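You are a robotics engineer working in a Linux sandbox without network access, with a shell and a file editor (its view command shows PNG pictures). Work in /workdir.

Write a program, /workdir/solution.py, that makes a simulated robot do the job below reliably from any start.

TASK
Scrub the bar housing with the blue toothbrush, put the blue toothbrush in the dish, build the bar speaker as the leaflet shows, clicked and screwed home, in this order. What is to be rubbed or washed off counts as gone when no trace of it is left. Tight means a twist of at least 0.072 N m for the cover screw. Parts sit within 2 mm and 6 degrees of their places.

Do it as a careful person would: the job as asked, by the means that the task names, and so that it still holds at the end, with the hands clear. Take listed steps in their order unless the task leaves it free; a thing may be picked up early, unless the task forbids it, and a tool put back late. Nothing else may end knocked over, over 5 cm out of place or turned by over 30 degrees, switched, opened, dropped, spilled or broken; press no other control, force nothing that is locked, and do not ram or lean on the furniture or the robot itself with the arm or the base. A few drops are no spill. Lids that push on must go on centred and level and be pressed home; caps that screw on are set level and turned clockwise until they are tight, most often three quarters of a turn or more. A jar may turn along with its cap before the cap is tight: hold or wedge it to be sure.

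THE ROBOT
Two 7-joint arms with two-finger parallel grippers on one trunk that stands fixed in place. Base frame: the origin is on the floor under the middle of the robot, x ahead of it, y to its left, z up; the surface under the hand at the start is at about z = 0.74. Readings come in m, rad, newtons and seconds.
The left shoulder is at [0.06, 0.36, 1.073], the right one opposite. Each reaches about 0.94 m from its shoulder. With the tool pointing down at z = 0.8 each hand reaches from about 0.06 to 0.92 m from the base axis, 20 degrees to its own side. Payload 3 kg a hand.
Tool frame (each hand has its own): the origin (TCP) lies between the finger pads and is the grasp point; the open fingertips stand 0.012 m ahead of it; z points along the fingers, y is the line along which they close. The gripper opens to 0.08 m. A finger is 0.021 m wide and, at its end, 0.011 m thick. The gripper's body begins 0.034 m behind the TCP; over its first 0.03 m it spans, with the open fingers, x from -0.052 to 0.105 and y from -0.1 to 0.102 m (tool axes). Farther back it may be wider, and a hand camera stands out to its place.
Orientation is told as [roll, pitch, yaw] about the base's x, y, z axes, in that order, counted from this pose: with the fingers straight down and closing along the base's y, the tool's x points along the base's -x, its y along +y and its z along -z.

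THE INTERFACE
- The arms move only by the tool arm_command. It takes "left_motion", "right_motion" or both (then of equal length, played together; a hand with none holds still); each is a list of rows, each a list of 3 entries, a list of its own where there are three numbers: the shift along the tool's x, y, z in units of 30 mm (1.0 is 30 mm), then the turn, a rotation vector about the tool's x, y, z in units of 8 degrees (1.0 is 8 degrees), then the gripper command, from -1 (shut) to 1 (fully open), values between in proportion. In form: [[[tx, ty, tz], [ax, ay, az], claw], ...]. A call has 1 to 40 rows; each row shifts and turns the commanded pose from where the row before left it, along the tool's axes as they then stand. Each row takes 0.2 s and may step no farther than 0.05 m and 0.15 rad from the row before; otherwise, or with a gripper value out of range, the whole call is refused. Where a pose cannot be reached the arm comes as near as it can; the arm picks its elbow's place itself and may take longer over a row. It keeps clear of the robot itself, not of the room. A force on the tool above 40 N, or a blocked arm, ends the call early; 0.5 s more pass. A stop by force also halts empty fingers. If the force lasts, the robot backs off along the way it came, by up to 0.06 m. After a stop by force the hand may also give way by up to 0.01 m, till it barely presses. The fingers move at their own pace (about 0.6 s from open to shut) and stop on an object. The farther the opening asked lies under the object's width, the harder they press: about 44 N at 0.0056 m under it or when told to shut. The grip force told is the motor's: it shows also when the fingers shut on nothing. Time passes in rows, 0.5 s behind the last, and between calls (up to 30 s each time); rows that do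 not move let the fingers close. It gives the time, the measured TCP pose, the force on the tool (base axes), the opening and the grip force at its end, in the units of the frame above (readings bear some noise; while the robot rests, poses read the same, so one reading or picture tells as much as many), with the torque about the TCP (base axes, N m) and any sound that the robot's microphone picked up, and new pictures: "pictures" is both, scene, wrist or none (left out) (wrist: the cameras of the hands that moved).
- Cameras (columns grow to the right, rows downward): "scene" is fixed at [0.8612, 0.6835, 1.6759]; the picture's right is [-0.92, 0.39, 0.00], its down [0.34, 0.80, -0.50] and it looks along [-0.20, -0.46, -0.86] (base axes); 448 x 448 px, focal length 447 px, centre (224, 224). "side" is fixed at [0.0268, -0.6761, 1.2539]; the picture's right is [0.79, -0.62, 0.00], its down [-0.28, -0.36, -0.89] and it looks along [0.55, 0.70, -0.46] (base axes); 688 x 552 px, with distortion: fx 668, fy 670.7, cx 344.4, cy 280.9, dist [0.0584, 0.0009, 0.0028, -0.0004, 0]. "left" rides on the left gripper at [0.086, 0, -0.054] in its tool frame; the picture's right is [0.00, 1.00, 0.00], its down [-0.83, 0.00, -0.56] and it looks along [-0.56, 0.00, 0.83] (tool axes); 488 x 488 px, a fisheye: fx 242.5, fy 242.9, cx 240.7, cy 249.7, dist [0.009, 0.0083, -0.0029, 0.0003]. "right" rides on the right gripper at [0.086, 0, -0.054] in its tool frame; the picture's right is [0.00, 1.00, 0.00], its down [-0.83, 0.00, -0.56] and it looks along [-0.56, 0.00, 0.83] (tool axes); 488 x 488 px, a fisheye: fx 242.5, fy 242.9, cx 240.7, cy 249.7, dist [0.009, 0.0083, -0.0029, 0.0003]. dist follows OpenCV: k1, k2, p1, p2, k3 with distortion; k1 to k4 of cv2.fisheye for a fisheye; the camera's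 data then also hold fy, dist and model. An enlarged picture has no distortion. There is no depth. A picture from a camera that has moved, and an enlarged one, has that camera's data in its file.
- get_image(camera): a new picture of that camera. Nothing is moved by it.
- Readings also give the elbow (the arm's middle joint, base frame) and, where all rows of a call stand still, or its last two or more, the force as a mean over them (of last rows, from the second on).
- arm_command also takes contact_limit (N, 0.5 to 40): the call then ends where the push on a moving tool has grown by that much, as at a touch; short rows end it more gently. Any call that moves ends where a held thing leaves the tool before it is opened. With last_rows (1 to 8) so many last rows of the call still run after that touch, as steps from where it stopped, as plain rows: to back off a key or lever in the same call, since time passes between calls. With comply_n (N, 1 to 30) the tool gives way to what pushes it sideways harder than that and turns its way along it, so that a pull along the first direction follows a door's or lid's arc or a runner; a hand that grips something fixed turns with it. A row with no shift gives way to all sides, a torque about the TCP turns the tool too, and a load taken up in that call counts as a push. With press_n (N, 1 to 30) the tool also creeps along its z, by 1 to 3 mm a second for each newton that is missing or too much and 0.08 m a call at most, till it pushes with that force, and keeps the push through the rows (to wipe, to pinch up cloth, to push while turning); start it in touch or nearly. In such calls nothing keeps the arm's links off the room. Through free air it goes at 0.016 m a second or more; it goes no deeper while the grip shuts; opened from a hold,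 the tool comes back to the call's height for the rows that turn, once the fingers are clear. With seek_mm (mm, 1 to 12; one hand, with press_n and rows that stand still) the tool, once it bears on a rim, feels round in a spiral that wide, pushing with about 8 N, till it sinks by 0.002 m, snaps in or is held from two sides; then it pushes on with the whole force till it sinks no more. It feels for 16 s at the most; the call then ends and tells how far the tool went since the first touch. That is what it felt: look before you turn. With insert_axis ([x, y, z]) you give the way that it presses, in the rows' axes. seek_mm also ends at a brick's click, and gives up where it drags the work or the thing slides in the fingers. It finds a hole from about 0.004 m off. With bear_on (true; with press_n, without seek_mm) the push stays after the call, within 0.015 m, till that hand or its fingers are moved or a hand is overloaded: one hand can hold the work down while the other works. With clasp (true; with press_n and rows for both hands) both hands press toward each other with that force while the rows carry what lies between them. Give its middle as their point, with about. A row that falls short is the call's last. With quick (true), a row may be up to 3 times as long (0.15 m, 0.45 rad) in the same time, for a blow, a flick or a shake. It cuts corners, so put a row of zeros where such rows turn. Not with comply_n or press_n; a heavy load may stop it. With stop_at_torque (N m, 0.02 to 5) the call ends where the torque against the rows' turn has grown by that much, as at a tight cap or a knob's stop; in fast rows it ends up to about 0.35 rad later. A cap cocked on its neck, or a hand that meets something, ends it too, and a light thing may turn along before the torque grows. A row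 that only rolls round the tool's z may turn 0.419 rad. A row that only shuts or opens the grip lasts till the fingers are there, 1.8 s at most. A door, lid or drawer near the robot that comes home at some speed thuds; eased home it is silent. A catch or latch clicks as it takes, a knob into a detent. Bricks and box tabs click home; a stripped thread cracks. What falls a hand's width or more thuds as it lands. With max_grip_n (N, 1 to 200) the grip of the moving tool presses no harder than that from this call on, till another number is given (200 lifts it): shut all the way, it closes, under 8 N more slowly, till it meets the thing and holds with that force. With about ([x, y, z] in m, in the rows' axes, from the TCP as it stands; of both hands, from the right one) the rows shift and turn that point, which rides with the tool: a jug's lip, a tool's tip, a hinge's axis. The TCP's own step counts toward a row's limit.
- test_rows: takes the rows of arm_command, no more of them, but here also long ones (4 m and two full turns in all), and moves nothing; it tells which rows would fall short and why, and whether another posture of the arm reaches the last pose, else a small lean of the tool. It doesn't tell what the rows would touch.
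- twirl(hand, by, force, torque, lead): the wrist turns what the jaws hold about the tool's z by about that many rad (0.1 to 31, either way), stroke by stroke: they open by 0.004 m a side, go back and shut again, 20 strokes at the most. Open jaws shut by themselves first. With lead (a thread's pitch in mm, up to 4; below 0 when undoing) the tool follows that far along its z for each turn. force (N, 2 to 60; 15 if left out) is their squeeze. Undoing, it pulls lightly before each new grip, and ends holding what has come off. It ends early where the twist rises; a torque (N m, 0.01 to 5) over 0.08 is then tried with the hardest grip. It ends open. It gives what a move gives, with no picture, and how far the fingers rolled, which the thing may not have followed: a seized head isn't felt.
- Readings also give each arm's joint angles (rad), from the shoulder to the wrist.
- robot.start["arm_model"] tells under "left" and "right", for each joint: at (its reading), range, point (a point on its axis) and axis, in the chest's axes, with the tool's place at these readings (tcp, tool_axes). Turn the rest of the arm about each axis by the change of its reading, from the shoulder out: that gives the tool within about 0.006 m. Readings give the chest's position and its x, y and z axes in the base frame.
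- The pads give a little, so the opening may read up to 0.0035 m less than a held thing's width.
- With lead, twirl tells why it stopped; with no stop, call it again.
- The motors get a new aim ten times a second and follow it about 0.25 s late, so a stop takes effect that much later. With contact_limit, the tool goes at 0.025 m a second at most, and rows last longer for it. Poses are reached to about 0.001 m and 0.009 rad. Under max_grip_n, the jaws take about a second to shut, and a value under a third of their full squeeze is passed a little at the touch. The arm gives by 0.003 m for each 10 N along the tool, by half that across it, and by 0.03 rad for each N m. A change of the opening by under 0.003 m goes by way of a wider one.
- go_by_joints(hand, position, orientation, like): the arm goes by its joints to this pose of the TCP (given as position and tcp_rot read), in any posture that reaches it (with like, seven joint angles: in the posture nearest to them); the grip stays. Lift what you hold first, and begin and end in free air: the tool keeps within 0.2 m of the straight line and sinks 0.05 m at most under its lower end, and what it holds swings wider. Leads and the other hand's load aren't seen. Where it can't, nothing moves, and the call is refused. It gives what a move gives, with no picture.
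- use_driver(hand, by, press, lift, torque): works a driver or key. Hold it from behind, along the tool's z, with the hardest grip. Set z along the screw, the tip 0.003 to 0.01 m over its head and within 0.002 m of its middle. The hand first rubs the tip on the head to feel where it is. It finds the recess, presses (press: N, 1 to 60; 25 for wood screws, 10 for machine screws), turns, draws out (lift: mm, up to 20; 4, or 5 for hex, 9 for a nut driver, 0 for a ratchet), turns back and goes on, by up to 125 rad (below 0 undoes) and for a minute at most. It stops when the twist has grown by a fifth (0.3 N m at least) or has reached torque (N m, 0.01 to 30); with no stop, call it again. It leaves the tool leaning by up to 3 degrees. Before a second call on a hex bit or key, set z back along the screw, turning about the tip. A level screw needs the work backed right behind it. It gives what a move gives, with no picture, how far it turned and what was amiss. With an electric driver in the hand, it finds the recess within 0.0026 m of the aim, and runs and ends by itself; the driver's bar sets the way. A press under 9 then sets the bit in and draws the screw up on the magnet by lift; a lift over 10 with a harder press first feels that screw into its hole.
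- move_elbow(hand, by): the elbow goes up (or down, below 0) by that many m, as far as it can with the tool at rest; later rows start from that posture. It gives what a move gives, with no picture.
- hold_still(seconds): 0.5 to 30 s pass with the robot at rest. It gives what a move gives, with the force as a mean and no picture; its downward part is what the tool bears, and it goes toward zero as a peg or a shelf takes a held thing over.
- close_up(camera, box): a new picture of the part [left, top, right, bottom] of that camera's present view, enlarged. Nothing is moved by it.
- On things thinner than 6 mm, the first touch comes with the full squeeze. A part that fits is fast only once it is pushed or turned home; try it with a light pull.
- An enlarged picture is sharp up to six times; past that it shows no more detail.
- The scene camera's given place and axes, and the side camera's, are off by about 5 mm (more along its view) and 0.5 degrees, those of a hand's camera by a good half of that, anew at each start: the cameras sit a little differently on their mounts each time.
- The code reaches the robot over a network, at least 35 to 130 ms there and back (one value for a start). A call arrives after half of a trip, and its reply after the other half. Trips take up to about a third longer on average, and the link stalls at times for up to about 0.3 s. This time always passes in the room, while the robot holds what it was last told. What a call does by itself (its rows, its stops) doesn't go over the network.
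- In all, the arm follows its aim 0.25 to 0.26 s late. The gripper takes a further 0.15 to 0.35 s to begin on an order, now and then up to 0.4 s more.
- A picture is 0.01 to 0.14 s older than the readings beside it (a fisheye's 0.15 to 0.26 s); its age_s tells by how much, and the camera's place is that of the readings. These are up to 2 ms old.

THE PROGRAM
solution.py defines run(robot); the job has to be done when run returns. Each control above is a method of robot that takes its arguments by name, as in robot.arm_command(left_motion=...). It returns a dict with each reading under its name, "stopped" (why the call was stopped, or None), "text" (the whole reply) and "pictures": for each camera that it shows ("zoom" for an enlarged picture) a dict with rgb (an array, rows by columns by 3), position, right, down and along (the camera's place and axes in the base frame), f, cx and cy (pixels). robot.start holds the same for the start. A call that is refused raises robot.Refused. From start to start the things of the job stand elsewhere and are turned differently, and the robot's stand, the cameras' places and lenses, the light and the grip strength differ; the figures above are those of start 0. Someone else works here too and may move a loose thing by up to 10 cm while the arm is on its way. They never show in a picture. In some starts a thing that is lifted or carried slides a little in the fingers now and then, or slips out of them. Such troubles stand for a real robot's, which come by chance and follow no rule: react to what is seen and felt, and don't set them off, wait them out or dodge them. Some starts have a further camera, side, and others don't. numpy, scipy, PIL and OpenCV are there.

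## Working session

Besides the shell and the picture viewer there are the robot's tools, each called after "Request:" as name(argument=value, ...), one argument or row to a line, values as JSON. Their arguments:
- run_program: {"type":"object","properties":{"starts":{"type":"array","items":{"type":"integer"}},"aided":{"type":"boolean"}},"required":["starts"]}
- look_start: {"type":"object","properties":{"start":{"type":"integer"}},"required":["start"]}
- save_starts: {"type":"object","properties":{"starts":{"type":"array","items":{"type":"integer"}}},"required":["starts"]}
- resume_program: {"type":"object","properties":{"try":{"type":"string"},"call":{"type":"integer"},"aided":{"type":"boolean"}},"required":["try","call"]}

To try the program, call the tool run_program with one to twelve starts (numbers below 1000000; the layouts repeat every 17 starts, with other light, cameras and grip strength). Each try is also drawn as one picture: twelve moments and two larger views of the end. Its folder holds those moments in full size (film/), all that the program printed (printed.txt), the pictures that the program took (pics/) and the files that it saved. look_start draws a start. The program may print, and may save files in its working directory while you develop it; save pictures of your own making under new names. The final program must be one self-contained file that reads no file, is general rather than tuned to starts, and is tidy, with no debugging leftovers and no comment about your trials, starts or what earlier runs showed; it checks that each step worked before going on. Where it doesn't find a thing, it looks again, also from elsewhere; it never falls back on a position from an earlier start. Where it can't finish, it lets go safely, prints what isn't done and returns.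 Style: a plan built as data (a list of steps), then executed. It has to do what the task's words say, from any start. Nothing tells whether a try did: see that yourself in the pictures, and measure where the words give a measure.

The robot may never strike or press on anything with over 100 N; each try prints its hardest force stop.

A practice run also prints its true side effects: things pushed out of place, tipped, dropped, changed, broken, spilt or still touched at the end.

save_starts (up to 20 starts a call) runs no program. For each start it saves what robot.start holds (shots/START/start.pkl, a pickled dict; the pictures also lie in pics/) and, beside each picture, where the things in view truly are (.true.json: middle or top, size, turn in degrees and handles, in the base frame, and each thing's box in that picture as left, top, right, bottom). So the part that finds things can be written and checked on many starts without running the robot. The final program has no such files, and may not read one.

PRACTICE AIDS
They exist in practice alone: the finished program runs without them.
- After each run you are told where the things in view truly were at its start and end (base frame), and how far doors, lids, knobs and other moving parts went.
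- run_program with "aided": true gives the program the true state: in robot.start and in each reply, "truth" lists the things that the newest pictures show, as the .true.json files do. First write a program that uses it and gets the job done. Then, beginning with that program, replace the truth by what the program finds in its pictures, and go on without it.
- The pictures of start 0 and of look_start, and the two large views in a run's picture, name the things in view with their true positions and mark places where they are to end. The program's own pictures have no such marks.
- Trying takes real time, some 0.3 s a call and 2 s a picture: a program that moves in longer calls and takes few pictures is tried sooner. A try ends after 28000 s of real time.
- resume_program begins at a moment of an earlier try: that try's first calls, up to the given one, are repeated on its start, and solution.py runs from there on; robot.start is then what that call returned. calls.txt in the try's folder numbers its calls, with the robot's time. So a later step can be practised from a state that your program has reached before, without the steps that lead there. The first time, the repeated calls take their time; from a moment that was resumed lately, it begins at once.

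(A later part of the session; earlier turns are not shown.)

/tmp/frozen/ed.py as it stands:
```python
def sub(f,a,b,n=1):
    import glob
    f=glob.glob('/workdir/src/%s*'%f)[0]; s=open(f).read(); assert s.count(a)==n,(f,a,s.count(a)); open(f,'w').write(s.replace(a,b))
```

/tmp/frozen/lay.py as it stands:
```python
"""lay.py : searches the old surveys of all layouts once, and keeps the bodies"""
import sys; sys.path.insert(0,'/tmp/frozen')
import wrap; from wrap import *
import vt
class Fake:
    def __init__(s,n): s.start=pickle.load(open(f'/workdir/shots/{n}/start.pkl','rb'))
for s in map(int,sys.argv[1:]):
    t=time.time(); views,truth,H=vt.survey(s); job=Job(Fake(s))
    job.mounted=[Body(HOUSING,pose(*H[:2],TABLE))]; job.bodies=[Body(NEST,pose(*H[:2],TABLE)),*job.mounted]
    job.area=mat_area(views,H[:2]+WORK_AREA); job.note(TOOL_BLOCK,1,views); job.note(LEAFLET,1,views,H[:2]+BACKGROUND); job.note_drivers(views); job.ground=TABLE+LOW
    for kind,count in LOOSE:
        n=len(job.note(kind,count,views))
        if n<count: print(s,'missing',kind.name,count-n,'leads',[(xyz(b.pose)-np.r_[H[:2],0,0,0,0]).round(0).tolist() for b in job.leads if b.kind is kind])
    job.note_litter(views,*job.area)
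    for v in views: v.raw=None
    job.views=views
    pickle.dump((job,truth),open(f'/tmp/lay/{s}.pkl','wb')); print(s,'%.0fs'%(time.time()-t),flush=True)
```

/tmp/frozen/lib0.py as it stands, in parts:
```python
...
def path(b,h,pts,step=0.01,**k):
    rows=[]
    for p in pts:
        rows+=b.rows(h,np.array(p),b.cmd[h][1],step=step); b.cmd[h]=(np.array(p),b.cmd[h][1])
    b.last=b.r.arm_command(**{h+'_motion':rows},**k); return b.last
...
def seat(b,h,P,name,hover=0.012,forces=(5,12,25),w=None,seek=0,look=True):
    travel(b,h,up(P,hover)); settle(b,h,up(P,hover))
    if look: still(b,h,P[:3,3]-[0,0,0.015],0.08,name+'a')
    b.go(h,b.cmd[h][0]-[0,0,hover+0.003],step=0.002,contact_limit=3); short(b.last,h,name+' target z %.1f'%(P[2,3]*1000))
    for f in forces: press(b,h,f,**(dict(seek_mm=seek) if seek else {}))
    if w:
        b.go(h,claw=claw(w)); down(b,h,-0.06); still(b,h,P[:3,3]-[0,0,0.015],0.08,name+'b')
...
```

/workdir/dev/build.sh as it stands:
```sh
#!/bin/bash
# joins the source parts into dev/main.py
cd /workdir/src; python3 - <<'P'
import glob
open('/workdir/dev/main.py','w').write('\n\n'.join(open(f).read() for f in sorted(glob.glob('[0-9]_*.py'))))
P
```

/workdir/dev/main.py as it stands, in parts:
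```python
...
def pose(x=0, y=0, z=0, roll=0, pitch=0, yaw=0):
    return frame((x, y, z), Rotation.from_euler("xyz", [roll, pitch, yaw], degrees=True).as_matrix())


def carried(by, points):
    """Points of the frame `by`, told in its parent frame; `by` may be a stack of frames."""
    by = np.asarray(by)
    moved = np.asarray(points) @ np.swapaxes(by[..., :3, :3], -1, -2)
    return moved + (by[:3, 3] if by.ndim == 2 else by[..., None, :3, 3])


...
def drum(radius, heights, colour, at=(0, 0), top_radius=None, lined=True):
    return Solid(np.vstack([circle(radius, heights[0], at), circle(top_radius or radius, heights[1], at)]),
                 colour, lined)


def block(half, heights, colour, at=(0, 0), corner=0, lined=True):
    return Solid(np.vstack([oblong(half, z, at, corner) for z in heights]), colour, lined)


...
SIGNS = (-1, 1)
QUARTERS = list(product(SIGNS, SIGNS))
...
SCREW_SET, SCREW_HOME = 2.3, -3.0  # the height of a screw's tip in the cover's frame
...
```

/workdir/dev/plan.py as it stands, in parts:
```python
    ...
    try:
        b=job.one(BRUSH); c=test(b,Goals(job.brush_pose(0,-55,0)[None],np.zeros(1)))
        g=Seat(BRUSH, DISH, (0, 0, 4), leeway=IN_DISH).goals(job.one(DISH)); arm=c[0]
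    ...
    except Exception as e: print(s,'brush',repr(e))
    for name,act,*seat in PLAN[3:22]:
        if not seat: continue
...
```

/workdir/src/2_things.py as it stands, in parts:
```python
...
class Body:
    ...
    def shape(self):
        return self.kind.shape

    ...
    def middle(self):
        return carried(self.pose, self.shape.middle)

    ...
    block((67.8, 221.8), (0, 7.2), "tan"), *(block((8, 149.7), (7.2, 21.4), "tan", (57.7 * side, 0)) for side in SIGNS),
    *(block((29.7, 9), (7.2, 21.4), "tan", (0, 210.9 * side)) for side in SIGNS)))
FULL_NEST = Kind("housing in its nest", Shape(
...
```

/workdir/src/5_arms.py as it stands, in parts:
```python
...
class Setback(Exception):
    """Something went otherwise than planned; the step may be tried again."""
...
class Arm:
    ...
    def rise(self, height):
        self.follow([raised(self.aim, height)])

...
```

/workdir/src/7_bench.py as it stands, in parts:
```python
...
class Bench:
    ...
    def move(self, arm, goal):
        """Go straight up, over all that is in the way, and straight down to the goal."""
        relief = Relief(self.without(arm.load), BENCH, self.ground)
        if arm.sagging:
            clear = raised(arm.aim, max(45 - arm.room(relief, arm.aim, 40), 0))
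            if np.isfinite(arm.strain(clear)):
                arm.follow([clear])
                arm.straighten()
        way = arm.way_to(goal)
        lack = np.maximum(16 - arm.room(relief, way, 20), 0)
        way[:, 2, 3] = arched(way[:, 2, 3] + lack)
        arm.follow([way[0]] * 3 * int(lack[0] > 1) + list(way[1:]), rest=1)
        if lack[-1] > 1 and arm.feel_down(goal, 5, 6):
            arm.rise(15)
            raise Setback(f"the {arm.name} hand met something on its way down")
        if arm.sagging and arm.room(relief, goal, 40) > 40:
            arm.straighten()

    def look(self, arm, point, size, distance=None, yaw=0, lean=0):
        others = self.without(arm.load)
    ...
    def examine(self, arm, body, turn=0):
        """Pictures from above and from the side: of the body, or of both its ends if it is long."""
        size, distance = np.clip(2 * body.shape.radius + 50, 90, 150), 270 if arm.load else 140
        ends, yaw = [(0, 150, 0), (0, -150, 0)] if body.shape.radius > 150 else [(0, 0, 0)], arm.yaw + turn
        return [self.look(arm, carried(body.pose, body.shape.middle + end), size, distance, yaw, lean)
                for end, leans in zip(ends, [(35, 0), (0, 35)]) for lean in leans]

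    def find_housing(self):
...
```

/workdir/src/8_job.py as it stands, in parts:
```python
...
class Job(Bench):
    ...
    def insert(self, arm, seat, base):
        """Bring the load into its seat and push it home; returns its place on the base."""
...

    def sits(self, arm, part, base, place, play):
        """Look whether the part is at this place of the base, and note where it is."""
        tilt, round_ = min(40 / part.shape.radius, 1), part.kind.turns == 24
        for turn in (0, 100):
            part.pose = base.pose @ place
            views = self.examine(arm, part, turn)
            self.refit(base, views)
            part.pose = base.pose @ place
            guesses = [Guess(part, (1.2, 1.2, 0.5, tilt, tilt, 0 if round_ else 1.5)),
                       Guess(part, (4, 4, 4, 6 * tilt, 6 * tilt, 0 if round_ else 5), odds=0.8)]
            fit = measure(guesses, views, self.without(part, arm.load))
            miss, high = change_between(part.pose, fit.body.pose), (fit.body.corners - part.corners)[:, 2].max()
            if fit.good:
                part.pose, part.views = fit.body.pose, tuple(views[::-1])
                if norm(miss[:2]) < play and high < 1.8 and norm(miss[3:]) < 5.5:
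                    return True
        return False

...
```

```bash
cd /workdir; python3 - <<'P'
import sys; sys.path.insert(0,'dev')
from ed import sub
sub('8','''        arm.rise(15)
        views = [self.look(arm, carried(screw.pose, seat.place), 70, 270, yaw, 35)
                 for yaw in 90 + np.sign(place[0]) * np.array([30, 120]) * ...]
''','''        arm.rise(15)
        if missed:
            raise Setback("the bit has not found the screw's recess")
        if not self.sits(arm, screw, cover, pose(*place, SCREW_HOME), 2, 1):
            raise Setback("the screw is not home")
''')
sub('8','def sits(self, arm, part, base, place, play):','def sits(self, arm, part, base, place, play, slack=1.8):')
sub('8','high < 1.8 and','high < slack and')
sub('7','''        ends, yaw = [(0, 150, 0), (0, -150, 0)] if body.shape.radius > 150 else [(0, 0, 0)], arm.yaw + turn
        return [self.look(arm, carried(body.pose, body.shape.middle + end), size, distance, yaw, lean)
                for end, leans in zip(ends, [(35, 0), (0, 35)]) for lean in leans]
''','''        ends, yaw = [150, -150] if body.shape.radius > 150 else [0], arm.yaw + turn
        return [self.look(arm, carried(body.pose, (0, end, body.shape.middle[2] + 5)), size, distance, yaw, lean)
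                for end, leans in zip(ends, [(35, 0), (0, 35)]) for lean in leans]
''')
sub('2','''    *(block((29.7, 9), (7.2, 21.4), "tan", (0, 210.9 * side)) for side in SIGNS)))''','''    *(block((29.7, 9), (7.2, 21.4), "tan", (0, 210.9 * side)) for side in SIGNS),
    *(drum(3.5, (7.2, 8.6), "steel", (52 * i, 210 * j)) for i, j in QUARTERS)))''')
P
cat dev/wrap.py; cat dev/vt.py; cat /tmp/e2.py
```

```text
"""development wrapper: logs, saves views and fits, pickles the state at each step for resuming"""
import sys,os,time,pickle,glob,traceback
os.environ['OMP_NUM_THREADS']='1'; os.environ['OPENBLAS_NUM_THREADS']='1'
sys.path.insert(0,'/workdir/dev')
import main
from main import *
cv2.setNumThreads(1)
np.set_printoptions(precision=1,suppress=True,linewidth=200)
KINDS={k.name:k for k in vars(main).values() if isinstance(k,Kind)}
def kind_named(n): return KINDS[n]
Kind.__reduce__=lambda k:(kind_named,(k.name,))
def _vs(v):
    d={k:x for k,x in v.__dict__.items() if k not in('tint','slopes','maps','rgb')}; d['rgb']=v.rgb.astype(np.uint8); return d
def _vset(v,d): v.__dict__.update(d); v.rgb=v.rgb.astype(np.float32); v.maps={}
View.__getstate__=_vs; View.__setstate__=_vset
Arm.__getstate__=lambda a:{k:x for k,x in a.__dict__.items() if k not in('robot','reading')}
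def xyz(T): return np.r_[T[:3,3]-[0,0,TABLE],Rotation.from_matrix(T[:3,:3]).as_euler('xyz',degrees=True)]
class S: cap=3400; calls=0; t0=time.time(); sim=0; n=0; truth=None; f=None; depth=0; job=None
def log(*a):
    print('%4d %4.0f %4.0f'%(S.calls,S.sim,time.time()-S.t0),*a,file=S.f,flush=True)
class Spy:
    def __init__(s,r): s.r=r; s.start=r.start; s.Refused=r.Refused
    def __getattr__(s,n):
        def f(**k):
            if time.time()-S.t0>S.cap: raise TimeoutError('cap')
            S.calls+=1; x=getattr(s.r,n)(**k); S.sim=x.get('time_s',S.sim)
            if x.get('truth'): S.truth=x['truth']
            h=k.get('hand') or ('left' if 'left_motion' in k else 'right' if 'right_motion' in k else None)
            extra=[l[:150] for l in x['text'].split('\n') if not l.startswith(('left_','right_','chest','time_s','stops so far')) and 'joints allow' not in l and 'changed by as much' not in l] if n!='close_up' else []
            if h: log('   .',n[:3],h[0],len(k.get(h+'_motion',[])),*['%s=%s'%(a[:5],b) for a,b in k.items() if a in('contact_limit','press_n','seek_mm')],np.array(x[h+'_position'])*1000-[0,0,740],np.degrees(x[h+'_tcp_rot']),'F',np.array(x[h+'_force']),'o%.1f'%(x[h+'_opening']*1000),'q%.0f,%.0f,%.0f'%tuple(np.degrees(x[h+'_joint angles'][:3])),'TOUCH' if 'as much' in (x['stopped'] or '') else '',*extra)
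            elif extra: log('   .',n,*extra)
            return x
        return f
def patch(owner,name,after=None,before=None):
    old=getattr(owner,name)
    def new(*a,**k):
        if before: before(*a,**k)
        r=old(*a,**k)
        if after: after(r,*a,**k)
        return r
    setattr(owner,name,new)
def saved(v,arm,*a,**k):
    S.n+=1; v.name='v%03d'%S.n; v.truth=S.truth; pickle.dump(v,open('v/%s.pkl'%v.name,'wb')); log('  pic',v.name,arm.name)
def fitted(f,guesses,views,others,*a,**k):
    if S.depth: return
    names=[v.name for v in views]
    log('  fit',f.body.kind.name,xyz(f.body.pose),'d',change_between(guesses[0].body.pose,f.body.pose),'e%.2f c%.2f o%.2f n%d'%(f.edges,f.colour,f.odds,f.seen),'' if f.good else 'BAD',*names[-3:])
    pickle.dump(([replace(g,body=replace(g.body,views=())) for g in guesses],names,[replace(b,views=()) for b in others],replace(f,body=replace(f.body,views=()))),open('v/f%04d_%s_%s.pkl'%(S.calls,names[-1] if names else '',f.body.kind.name.replace(' ','_')),'wb'))
def searching(*a,**k): S.depth+=1
def searched(fs,kind,views,area,others,*a,**k):
    S.depth-=1; log('  search',kind.name,*['| %s e%.2f c%.2f q%.2f'%(xyz(f.body.pose),f.edges,f.colour,f.quality) for f in fs[:6]],views[-1].name)
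    if fs and len(views)==1: pickle.dump(([],[views[0].name],[replace(b,views=()) for b in others],replace(fs[0],body=replace(fs[0].body,views=()))),open('v/f%04d_%s_%s.pkl'%(S.calls,views[0].name,kind.name.replace(' ','_')),'wb'))
def grasped(g,arm,body,*a,**k):
    log('  grasp',body.kind.name,arm.name,*(['none'] if g is None else [xyz(raised(g.before@DOWN,TABLE)),'open %.0f cost %.1f'%(g.opening,g.cost)]))
def truth_line(job):
    T={}
    for t in S.truth or []: T.setdefault(t['name'],[]).append(t)
    if 'bar housing' not in T: return
    h=T['bar housing'][0]; H=pose(h['centre'][0]*1000,h['centre'][1]*1000,TABLE,yaw=h['yaw']+90); out=[]
    for n,ts in T.items():
        for t in ts:
            if 'centre' in t and n!='bar housing':
                p=carried(inv(H),np.array(t['centre'])*1000)
                if abs(p[0])<48 and abs(p[1])<200 and n.split()[-1][:4] in job_name(): out.append('%s %s yaw %.0f tilt %s'%(n,p.round(0),t['yaw']+90,t['tilt']))
    if out: log('  truth',*out)
def job_name(): return S.step
def install():
    os.makedirs('v',exist_ok=True); S.f=open('log.txt','w')
    patch(Arm,'picture',saved); patch(main,'measure',fitted); patch(main,'search',searched,searching); patch(main,'best_grasp',grasped)
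    patch(Bench,'calibrate',lambda r,b,arm:log('  calib',arm.name,np.round(change_between(np.eye(4),inv(MOUNT)@arm.eye.mount),2).tolist(),xyz(b.mounted[0].pose)))
    patch(Job,'dirt',lambda r,*a:log('  dirt',len(r),*([r.min(0),r.max(0)] if len(r) else [])))
    patch(Job,'sits',lambda r,j,arm,part,base,place,play:log('  sits',r,change_between(base.pose@place,part.pose),'clicked',arm.clicked))
    patch(Setback,'__init__',lambda r,e,*a:log('SETBACK',*a))
def run(robot,state=None,first=0,last=999,steps=None,go_on=False,cap=3400):
    S.cap=cap
    install(); spy=Spy(robot); main.print=lambda *a:None
    if state:
        job,first,S.calls,S.n=pickle.load(open(state,'rb')); r=spy.hold_still(seconds=.5)
        for a in (job.left,job.right): a.robot,a.reading=spy,r; a.aim=a.tool
        for f in glob.glob(os.path.dirname(state)+'/v/v*.pkl'):
            if int(f[-7:-4])<=S.n: os.symlink(os.path.realpath(f),'v/'+os.path.basename(f))
    else: job=Job(spy)
    S.job=job; fails=0
    for number,step in enumerate(PLAN):
        if number<first or number>last or (steps and number not in steps): continue
        pickle.dump((job,number,S.calls,S.n),open('s%02d.pkl'%number,'wb')); log('STEP',number,step[0])
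        S.step=step[0]
        try: ok=carry_out(job,*step); truth_line(job)
        except TimeoutError: print('time cap at',number); break
        except Exception: log(traceback.format_exc()); print(traceback.format_exc()[-600:]); ok=False
        if not ok:
            print('FAILED at',number,step[0])
            if number==0 or not go_on or (number>=22 and number<26 and fails): break
            fails+=number>=22
            if number<22 and (job.left.load or job.right.load) and not carry_out(job,*PLAN[-1]): break
    else: pickle.dump((job,min(last+1,number+1),S.calls,S.n),open('s%02d.pkl'%min(last+1,number+1),'wb'))
    print('calls',S.calls,'sim',S.sim,'real %.0f'%(time.time()-S.t0))
"""vision tools for development"""
import sys,glob,pickle,time; sys.path.insert(0,'/workdir/dev')
from main import *
import main
from scipy.optimize import least_squares
np.set_printoptions(precision=2,suppress=True,linewidth=170)
def load(f): return pickle.load(open(f,'rb'))
CAL={'left':([-0.4,1,-1.2],[-2.1,-1.4,-0.5],[0.71,0.76,0.04]),'right':([0.9,-0.6,2.1],[1.7,0.9,-2.1],[1.78,-0.53,0.38])}
def camera_of(p):
    u,_,v=np.linalg.svd(np.array([p['right'],p['down'],p['along']]).T); return frame(p['position']*1000,u@v)
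def old(f,hand=None,cal=True,opening=80,mat=None):
    """a view from an earlier experiment on start 0"""
    p=load(f if f.endswith('.pkl') else '/workdir/runs/%s_start0/%s.pkl'%tuple(f.split('/')))
    hand=hand or p.get('hand') or ('left' if 'left' in f else 'right'); C=camera_of(p); m=MOUNT
    if cal:
        t,r,b=map(np.array,CAL[hand]); C=frame(b)@C; m=MOUNT@nudged(np.eye(4),np.r_[t,np.degrees(r/1000)]); p['cx']+=.5; p['cy']+=.5
    if 'open' in p: opening=p['open'][hand]*1000
    v=View(p,Eye(m,np.float32([-.2,.12,4.9]) if mat is None else mat),C@inv(MOUNT),opening); v.name=f[-14:]; v.raw=p
    return v
def draw(v,bodies,others=(),px=None,gamma=.6,crop=None,spacing=6):
    k=(px or 488)/488; o=np.zeros(2); im=v.rgb
    if crop:
        c,s=v.project(bodies[0].middle); h=crop*s; o=c-h; k=(px or 488)/2/h
    im=cv2.warpAffine(im,np.array([[k,0,-o[0]*k],[0,k,-o[1]*k]]),(px or 488,)*2,flags=cv2.INTER_CUBIC)
    im=(255*(np.clip(im[...,::-1],0,255)/255.)**gamma).astype(np.uint8).copy()
    for n,b in enumerate(bodies):
        P=v.outline(b,[*others,*[x for x in bodies if x is not b]],spacing/k)[0]
        if len(P):
            for u in (v.project(carried(b.pose,P))[0]-o)*k: cv2.circle(im,tuple((u*16).astype(int)),12,[(0,255,0),(255,0,255),(0,255,255)][n%3],-1,cv2.LINE_AA,4)
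    cv2.putText(im,getattr(v,'name',''),(2,12),0,0.45,(0,255,255)); return im
def sheet(ims,nc,out='/tmp/a.png'):
    h=max(i.shape[0] for i in ims); w=max(i.shape[1] for i in ims); nc=min(nc,len(ims))
    S=np.zeros((h*((len(ims)+nc-1)//nc),w*nc,3),np.uint8)
    for k,i in enumerate(ims): S[h*(k//nc):h*(k//nc)+i.shape[0],w*(k%nc):w*(k%nc)+i.shape[1]]=i
    cv2.imwrite(out,S)
def xyz(T): return np.r_[T[:3,3]-[0,0,TABLE],Rotation.from_matrix(T[:3,:3]).as_euler('xyz',degrees=True)]
def dims(make,d,groups,free=None,win=1.0,spread=(2,2,.01,.01,.01,2),sig=1.5):
    """fit dimensions d (dict) of the shape make(**d); groups = [(pose, views[, spread])]"""
    d=dict(d); d0=dict(d); free=free or list(d); groups=[list(g) for g in groups]
    for share in (1,1,.7,.5,.35,.3):
        S=make(**d); K=Kind('x',S); rows=[]; J=[]
        alts=[make(**{**d,k:d[k]+.02}) for k in free]
        def pts(shape,idx):
            e=np.vstack([s.edges for s in shape.solids]+shape.lines); return e
        # move samples with the nearest corner of the base shape
        def nodes(s): return np.vstack([np.array(x.src) for x in s.solids]+[l[:,:2].reshape(-1,3) for l in s.lines])
        N0=nodes(S); D=[(nodes(a)-N0)/.02 for a in alts]
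        E=np.vstack([s.edges for s in S.solids]+S.lines); cnt=np.ceil(norm(E[:,1]-E[:,0],axis=1)/1.2).astype(int); ei=np.repeat(np.arange(len(E)),cnt)
        own=np.concatenate([[i]*len(s.edges) for i,s in enumerate(S.solids)]+[[len(S.solids)+i]*len(l) for i,l in enumerate(S.lines)])
        nown=np.concatenate([[i]*len(s.src) for i,s in enumerate(S.solids)]+[[len(S.solids)+i]*2*len(l) for i,l in enumerate(S.lines)])
        from scipy.spatial import cKDTree
        tr=cKDTree(np.c_[N0,nown*1e3]); ia=tr.query(np.c_[E[:,0],own*1e3])[1]; ib=tr.query(np.c_[E[:,1],own*1e3])[1]; ts=cKDTree(S.edges[0])
        for gi,g in enumerate(groups):
            b=Body(K,g[0])
            for v in g[1]:
                P,Dd,L=v.outline(b,[])
                if not len(P): continue
                j,m,s,L,bl=edge_equations(v,b,frame(b.middle),P,Dd,L,win*share)
                e=ei[ts.query(P)[1]]; t=(norm(P-E[e,0],axis=1)/norm(E[e,1]-E[e,0],axis=1))[:,None]
                jd=np.stack([(((1-t)*x[ia[e]]+t*x[ib[e]])@b.pose[:3,:3].T*j[:,:3]).sum(1) for x in D],1)
                jj=np.zeros((len(P),6*len(groups))); jj[:,6*gi:6*gi+6]=j[:,:6]; rows.append((np.c_[jd,jj],m,s,L,bl))
        J,m,s,L,bl=map(np.concatenate,zip(*rows)); sp=np.r_[[sig]*len(free),np.concatenate([g[2] if len(g)>2 else spread for g in groups])]; x=np.zeros(J.shape[1])
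        for _ in range(6):
            w=s*L/40/bl**2/(1+((m-J@x)/np.maximum(bl,win*share/2))**2); A=(J.T*w)@J+np.diag(sp**-2.); x=np.linalg.solve(A,(J.T*w)@m)
        for k,dx in zip(free,x): d[k]+=dx
        for gi,g in enumerate(groups):
            c=frame(Body(K,g[0]).middle); g[0]=c@nudged(np.eye(4),x[len(free)+6*gi:][:6])@inv(c)@g[0]
    sd=np.sqrt(np.diag(inv(A)))
    print(', '.join('%s=%.2f(%.2f)'%(k,d[k],e) for k,e in zip(free,sd)),'| support %.2f'%((s*np.exp(-((m-J@x)/bl)**2/8))@L/L.sum()),*[xyz(g[0]) for g in groups])
    K=Kind('x',make(**d)); return [(Body(K,g[0]),g[1]) for g in groups]
_init=Solid.__init__
def _i(self,points,*a,**k): _init(self,points,*a,**k); self.src=np.array(points,float)
Solid.__init__=_i
def show(res,px=400,nc=4,**k): sheet([draw(v,[b],px=px,**k) for b,vs in res for v in vs],nc)
def survey(s):
    d=glob.glob(f'/workdir/runs/00[89]_start{s}')[0]; st=load(f'/workdir/shots/{s}/start.pkl'); vs=[]; truth=[]
    eyes={h:Eye(MOUNT,mat_tint(st['pictures'][h]['rgb'])) for h in ('left','right')}
    for k in range(10):
        p=load(f'{d}/s{k}.pkl'); v=View(p,eyes['left' if k<6 else 'right'],camera_of(p)@inv(MOUNT),80); v.name=f'L{s} s{k}'; v.raw=p; vs.append(v)
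        for t in p['truth'] or []:
            if 'centre' in t and not any(t['name']==u['name'] and norm(np.subtract(t['centre'],u['centre']))<.004 for u in truth): truth.append(t)
    return vs,truth,p['H']*1000
def rgb_mosaic(views,area,height,cell=1.0,others=()):
    for v in views:
        for k in range(3): v.maps['c%d'%k]=np.ascontiguousarray(v.rgb[...,k])
    g=Grid(*area,cell); m=mosaic(views,['c2','c1','c0'],g,height,others)[0]
    im=(255*(np.clip(np.dstack([m[k] for k in ('c2','c1','c0')]),0,255)/255)**.7).astype(np.uint8)
    return im.copy(),g
def mark(im,g,bodies,col=(0,255,0)):
    for b in bodies:
        r,c=g.index(b.corners); cv2.polylines(im,[cv2.convexHull(np.c_[c,r].astype(np.int32))],True,col,1)
    return im[::-1,::-1].copy()
KINDS={k.name:k for k in vars(main).values() if isinstance(k,Kind)}
import sys; sys.path.insert(0,'/workdir/dev')
from wrap import *
import vt
run='051_start24'
vs=[pickle.load(open('/workdir/runs/%s/v/v%03d.pkl'%(run,n),'rb')) for n in range(1,21)]
p=np.array([450,-95,750.]); ims=[]
for v in vs:
    if v.shows(p[None])[0] and v.project(p)[1]>1.0:
        u,s=v.project(p); h=int(45*s); im=cv2.getRectSubPix(v.rgb,(2*h,2*h),tuple(map(float,u))); ims.append(cv2.resize(im,(380,380),interpolation=cv2.INTER_CUBIC)); print(v.name,s,v.camera[:3,3])
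while len(ims)%5: ims.append(ims[0]*0)
cv2.imwrite('/tmp/a.png',np.vstack([np.hstack(ims[i:i+5]) for i in range(0,len(ims),5)])[...,::-1])
job=pickle.load(open('/workdir/runs/050_start24/s01.pkl','rb'))[0]
for fl in (0,7.2):
  print(fl,*['| %s e%.2f c%.2f q%.2f'%(xyz(f.body.pose),f.edges,f.colour,f.quality) for f in search(SCREW,vs[2:12],np.array([(420,-130),(480,-60)]),[b for b in job.bodies if b.kind is not SCREW],floor=TABLE+fl)[:3]])
```

```bash
cd /workdir; export OMP_NUM_THREADS=1; sed -i 's/lambda r,j,arm,part,base,place,play:/lambda r,j,arm,part,base,place,*a:/; s/number>=22 and number<26/number>=23 and number<27/; s/fails+=number>=22/fails+=number>=23/; s/if number<22 and/if number<23 and/' dev/wrap.py; sed -i 's/job.brush_pose(0,-55,0)/job.brush_pose(0,-55)/; s/PLAN\[3:22\]/PLAN[4:23]/' dev/plan.py; bash dev/build.sh
(python3 dev/lay.py 0 1 2 3 4 5 6 7 8 > /tmp/l1.txt 2>&1; python3 dev/plan.py 0 1 2 3 4 5 6 7 8 > /tmp/p1.txt 2>&1) & (python3 dev/lay.py 9 10 11 12 13 14 15 16 > /tmp/l2.txt 2>&1;  python3 dev/plan.py 9 10 11 12 13 14 15 16 > /tmp/p2.txt 2>&1) ; wait; cat /tmp/l1.txt /tmp/l2.txt /tmp/p1.txt /tmp/p2.txt
```

```text
Still running in the background as job /tmp/bash_jobs.1000/54fccf8a01e8 (pid 4017).
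```

```bash
cat /tmp/l1.txt /tmp/l2.txt /tmp/p1.txt /tmp/p2.txt
```

```text
0 189s
1 missing blue plug 1 leads [[48.0, -372.0, -0.0, -0.0, -0.0, -1.0], [435.0, 425.0, -0.0, 0.0, -0.0, 0.0], [431.0, 390.0, 10.0, -0.0, -0.0, 31.0]]
1 197s
2 197s
9 190s
10 missing screw 1 leads [[356.0, -203.0, 9.0, -0.0, -0.0, 0.0], [-80.0, -321.0, -0.0, 0.0, 0.0, 0.0], [50.0, 213.0, 7.0, 0.0, 0.0, 0.0], [55.0, -213.0, 7.0, 0.0, 0.0, 0.0], [-43.0, -213.0, 7.0, -0.0, 0.0, -0.0], [353.0, -179.0, -0.0, -0.0, -0.0, 0.0]]
10 190s
11 196s
0 toothbrush [245. 159.  10.   0.   0.   0.] left [ -1.  22.  14.  10.  -4. -90.] open 22 cost 24.0 tool [ 10.  -4. -90.] 1.0s
0 battery [  41. -312.    4.  -14.   -0.   72.] right [16.  0. 23.  0. -0.  0.] open 32 cost 11.4 tool [-14.  -0.  72.] 25.1s
0 clamp [368. 307.  -0.   0.   0. 140.] left [  2. -17.  29.  10.  10.  90.] open 26 cost 19.9 tool [  10.   10. -130.] 3.1s
0 driver at [553.5 251. ] cost 2.5 [0. 0. 0.]
0 done 57s
1 battery [  20. -302.    8.   -0.   -0.  112.] right [16.  0. 23.  0. -0.  0.] open 32 cost 10.2 tool [ -0.  -0. 112.] 42.1s
1 screw [ 145. -306.    0.    0.    0.    0.] right [ -6.   0.  21.   0.  51. 180.] open 19 cost 24.1 tool [ -0.  51. 180.] 7.4s
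1 done 70s
2 toothbrush [245. 159.  10.   0.   0.   0.] left [ -0.  24.  14.   5. -20. -90.] open 22 cost 19.8 tool [  5. -20. -90.] 0.6s
2 dish cost 23.7
2 battery [  38. -354.   -0.   -0.    0.  139.] right [  0.   0.  23.   0.  -0. -90.] open 74 cost 10.0 tool [-0. -0. 49.] 27.3s
2 screw [ 321. -440.   -0.    0.   -0.   -0.] right [ -6.  -3.  20.   5. -20.  15.] open 19 cost 21.2 tool [  5. -20.  15.] 3.5s
2 screw [ 315. -441.    8.   -0.    0.   -0.] right [  3.  -0.  24.   5. -20.  15.] open 19 cost 23.9 tool [  5. -20.  15.] 5.1s
2 done 50s
3 dish cost 24.5
3 battery [ 316. -384.   -0.    0.   -0.    3.] NONE 11.1s
    aside [  17. -548.] none 10.2s
3 done 37s
4 toothbrush [245. 159.  10.   0.   0.   0.] left [ -1.  23.  18.   5. -12. -90.] open 22 cost 16.6 tool [  5. -12. -90.] 0.8s
4 battery [  42. -417.    8.   -0.   -0.   29.] right [16.  0. 23.  0. -0.  0.] open 32 cost 10.3 tool [-0. -0. 29.] 19.1s
4 blue plug [ 138. -426.    2.   -6.    5.  149.] right [   3.    1.   24.    0.  -20. -156.] open 46 cost 12.8 tool [  4. -27.  -8.] 2.1s
4 done 37s
5 battery [  38. -461.   -0.    0.    0.   43.] right [16.  0. 23.  0. -0.  0.] open 32 cost 10.2 tool [ 0.  0. 43.] 18.9s
5 rubber foot [ 291. -401.    0.   -0.   -0.    0.] right [  5.  -3.  22.   0. -10. 150.] open 28 cost 14.8 tool [ -0. -10. 150.] 5.2s
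5 screw [ 241. -464.   -0.    0.   -0.   -0.] right [  0.   3.  24.   0. -20.  90.] open 19 cost 14.4 tool [ -0. -20.  90.] 12.6s
5 driver at [553.5 251. ] cost 2.4 [0. 0. 0.]
5 done 52s
6 dish cost 8.3
6 battery [  34. -481.   10.   -0.    0.  160.] right [-16.  -0.  23.   0.  -0. 180.] open 32 cost 10.3 tool [  0.  -0. -20.] 29.7s
6 blue plug [ -79.  -78.    6.  143.   90. -113.] NONE 0.7s
    aside [  11. -546.] none 0.6s
6 rubber foot [ 151. -372.   -0.    0.   -0.   -0.] right [ -4.   0.  22.   0. -20.   0.] open 28 cost 13.7 tool [  0. -20.  -0.] 2.7s
6 done 51s
7 toothbrush [245. 159.  10.   0.   0.   0.] left [ -1.  18.  20.  10. -20. -90.] open 22 cost 17.3 tool [ 10. -20. -90.] 0.6s
7 dish cost 8.5
7 battery [  34. -273.   -0.   -0.    0.   12.] right [16.  0. 23.  0. -0.  0.] open 32 cost 10.3 tool [-0.  0. 12.] 18.8s
7 no screw
7 driver at [553.5 251. ] cost 2.5 [0. 0. 0.]
7 done 33s
8 battery [ -65. -370.   -0.   -0.    0.   14.] right [-16.   0.  23.   0.  -0.   0.] open 32 cost 10.3 tool [-0.  0. 14.] 15.1s
8 no blue plug
8 done 30s
9 battery [  33. -534.   -0.    0.   -0.  133.] right [  0.   0.  23.   0.  -0. -90.] open 74 cost 10.1 tool [ 0.  0. 43.] 48.0s
9 blue plug [ 215. -230.    0.    0.    0.   82.] left [   9.    3.   20.    5.  -30. -168.] open 38 cost 35.4 tool [  5. -30. -85.] 6.2s
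9 rubber foot [ 124. -234.   -0.    0.    0.    0.] right [ -2.   7.  21.   0.  20. 105.] open 28 cost 8.6 tool [  0.  20. 105.] 6.4s
9 screw [ 163. -471.   -0.    0.   -0.   -0.] right [ -2.  -7.  20.   0. -20.  75.] open 19 cost 7.0 tool [ -0. -20.  75.] 4.8s
9 driver at [553.5 251. ] cost 2.5 [0. 0. 0.]
9 done 89s
10 toothbrush [245. 159.  10.   0.   0.   0.] left [  0.  22.  18.   0.  -4. -90.] open 22 cost 14.0 tool [  0.  -4. -90.] 1.0s
10 battery [ -38. -472.   -0.    0.   -0.  167.] right [-16.  -0.  23.   0.  -0. 180.] open 32 cost 10.3 tool [ -0.   0. -13.] 31.3s
10 no screw
10 done 51s
11 toothbrush [245. 159.  10.   0.   0.   0.] left [ -0.  27.  14.   5. -12. -90.] open 22 cost 17.5 tool [  5. -12. -90.] 0.6s
11 dish cost 35.3
11 battery [  26. -265.   -0.   -0.    0.  107.] right [16.  0. 23.  0. -0.  0.] open 32 cost 10.3 tool [ -0.   0. 107.] 22.0s
11 blue plug [ 272. -300.   -0.   -0.    0.   27.] NONE 2.3s
    aside [ -37. -544.] none 2.2s
11 bass tube [288. 444.   0.   0.   0.   0.] left [ -6.   0.  33.   0. -20.   0.] open 33 cost 11.4 tool [  0. -20.  -0.] 5.2s
11 screw [  39. -365.    0.    0.    0.    0.] right [  1.  -4.  23.   0.  10. 105.] open 19 cost 8.8 tool [  0.  10. 105.] 10.7s
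11 driver at [653.5 201. ] cost 11.1 [ 2.8 -2.8 -0.1]
11 done 55s
12 battery [  32. -297.    3.   -4.    1.  117.] right [16.  0. 23.  0. -0.  0.] open 32 cost 10.5 tool [ -4.   1. 117.] 27.8s
12 main board [ 230. -472.    0.   -0.   -0.   69.] right [-12.  10.  22.   0. -20.   0.] open 30 cost 12.1 tool [ -0. -20.  69.] 1.6s
12 screw [ 340. -224.    3.   79.   -0.  -62.] NONE 1.5s
    aside [  11. -546.] none 1.3s
12 done 49s
13 dish cost 18.4
13 battery [ 186. -516.    2.   -7.    0.   67.] right [-16.   0.  23.   0.  -0.   0.] open 32 cost 10.8 tool [-7.  0. 67.] 18.5s
13 rubber foot [ 118. -243.    2.   44.   -0.  177.] right [ -1.   5.  22.   0. -10. -75.] open 28 cost 16.1 tool [ 12.  32. 104.] 1.7s
13 screw [ 154. -243.   -0.   -0.   -0.   -0.] right [ -7.   0.  20.   0.  20. 180.] open 19 cost 12.5 tool [   0.   20. -180.] 2.4s
13 no screw
13 no screw
13 done 35s
14 toothbrush [245. 159.  10.   0.   0.   0.] left [  0.  22.  14.   0.  -4. -90.] open 22 cost 12.9 tool [  0.  -4. -90.] 0.6s
14 dish cost 27.8
14 battery [   7. -547.    2.    2.    0.  166.] right [-16.  -0.  23.   0.  -0. 180.] open 32 cost 10.3 tool [ -2.  -0. -14.] 26.9s
14 no screw
14 no screw
14 done 40s
15 dish cost 26.8
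15 battery [-101.  -79.   -0.   -0.    0.   86.] right [16.  0. 23.  0. -0.  0.] open 32 cost 10.3 tool [-0.  0. 86.] 10.7s
15 main board [ 140. -278.    9.   -0.   -0. -175.] right [-2. 10. 19.  0. 51.  0.] open 30 cost 26.1 tool [  -0.   51. -175.] 0.9s
15 no screw
15 done 26s
16 battery [ 202. -506.    2.   -8.    1.   11.] right [ -0.  -2.  23.   0. -10.  90.] open 74 cost 13.1 tool [  1.  -2. 101.] 6.2s
16 no screw
16 done 21s
```

```bash
kill -- -$(cat /tmp/bash_jobs.1000/54fccf8a01e8/pid); cd /workdir; cat dev/times.py; python3 dev/times.py 050_start17; ls -la --time-style=full-iso /tmp/lay; uptime; ps aux --sort=-%cpu | head -5
```

```text
import sys,re,glob,collections
for r in sys.argv[1:]:
  for f in sorted(glob.glob(f'/workdir/runs/{r}*/log.txt')):
    T=collections.defaultdict(lambda:[0,0,0]); p=(0,0)
    for l in open(f):
        m=re.match(r'\s*(\d+)\s+(\d+)\s+(\d+)\s+(.*)',l)
        if not m: continue
        s,t=int(m[2]),int(m[3]); w=m[4].split()
        k=w[0] if w[0]!='.' else w[1]+('-seek' if 'seek_' in l else '-press' if 'press=' in l else '-touch' if 'conta=' in l else '')
        if p!=(0,0): T[k][0]+=1; T[k][1]+=s-p[0]; T[k][2]+=t-p[1]
        p=(s,t) if (s,t)!=(0,0) else (0,.1)
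    print(f.split('/')[-2],p,' '.join('%s %d:%d/%d'%(k,*v) for k,v in sorted(T.items(),key=lambda e:-e[1][2]) if v[2]>4))
050_start17 (1932, 2953) arm 356:1141/1151 pic 159:269/505 search 39:0/307 arm-touch 126:221/279 use 4:114/227 arm-press 27:128/216 fit 163:0/108 arm-seek 3:32/96 go_ 16:27/24 grasp 22:0/24 calib 2:0/9
total 399192
drwxr-xr-x 2 agent agent     4096 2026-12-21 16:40:34.341777296 +0000 .
drwxrwxrwt 8 root  root      4096 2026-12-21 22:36:11.449031401 +0000 ..
-rw-r--r-- 1 agent agent 24043985 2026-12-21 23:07:54.357301511 +0000 0.pkl
-rw-r--r-- 1 agent agent 24043996 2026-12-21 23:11:11.413310941 +0000 1.pkl
-rw-r--r-- 1 agent agent 24043234 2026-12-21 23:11:06.049310684 +0000 10.pkl
-rw-r--r-- 1 agent agent 24042882 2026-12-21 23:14:22.037320063 +0000 11.pkl
-rw-r--r-- 1 agent agent 24043170 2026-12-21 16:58:44.505829465 +0000 12.pkl
-rw-r--r-- 1 agent agent 24042237 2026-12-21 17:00:56.657835789 +0000 13.pkl
-rw-r--r-- 1 agent agent 24042627 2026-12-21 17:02:57.257841560 +0000 14.pkl
-rw-r--r-- 1 agent agent 24042611 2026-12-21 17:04:51.125847010 +0000 15.pkl
-rw-r--r-- 1 agent agent 24041664 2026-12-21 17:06:40.189852229 +0000 16.pkl
-rw-r--r-- 1 agent agent 24043054 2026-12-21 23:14:28.761320385 +0000 2.pkl
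-rw-r--r-- 1 agent agent 24042021 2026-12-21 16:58:39.341829218 +0000 3.pkl
-rw-r--r-- 1 agent agent 24042976 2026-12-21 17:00:42.825835127 +0000 4.pkl
-rw-r--r-- 1 agent agent 24043319 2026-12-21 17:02:43.533840904 +0000 5.pkl
-rw-r--r-- 1 agent agent 24042968 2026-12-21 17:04:48.093846865 +0000 6.pkl
-rw-r--r-- 1 agent agent 24042020 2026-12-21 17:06:42.041852317 +0000 7.pkl
-rw-r--r-- 1 agent agent 24042986 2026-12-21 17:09:12.993859541 +0000 8.pkl
-rw-r--r-- 1 agent agent 24044152 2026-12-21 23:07:55.637301572 +0000 9.pkl
-rw-r--r-- 1 agent agent      561 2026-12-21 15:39:06.755230800 +0000 a.txt
-rw-r--r-- 1 agent agent      202 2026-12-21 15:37:56.227230800 +0000 b.txt
-rw-r--r-- 1 agent agent      466 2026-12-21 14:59:11.703230800 +0000 log.txt
 23:15:26 up  6:37,  0 users,  load average: 2.21, 1.90, 1.11
USER       PID %CPU %MEM    VSZ   RSS TTY      STAT START   TIME COMMAND
agent     4026 97.0  0.0      0     0 ?        Z    23:04  10:25 [python3.13] <defunct>
agent     4025 96.2  0.0      0     0 ?        Z    23:04  10:19 [python3.13] <defunct>
root      4027  0.7  0.0      0     0 ?        I    23:04   0:05 [kdamond.0]
```

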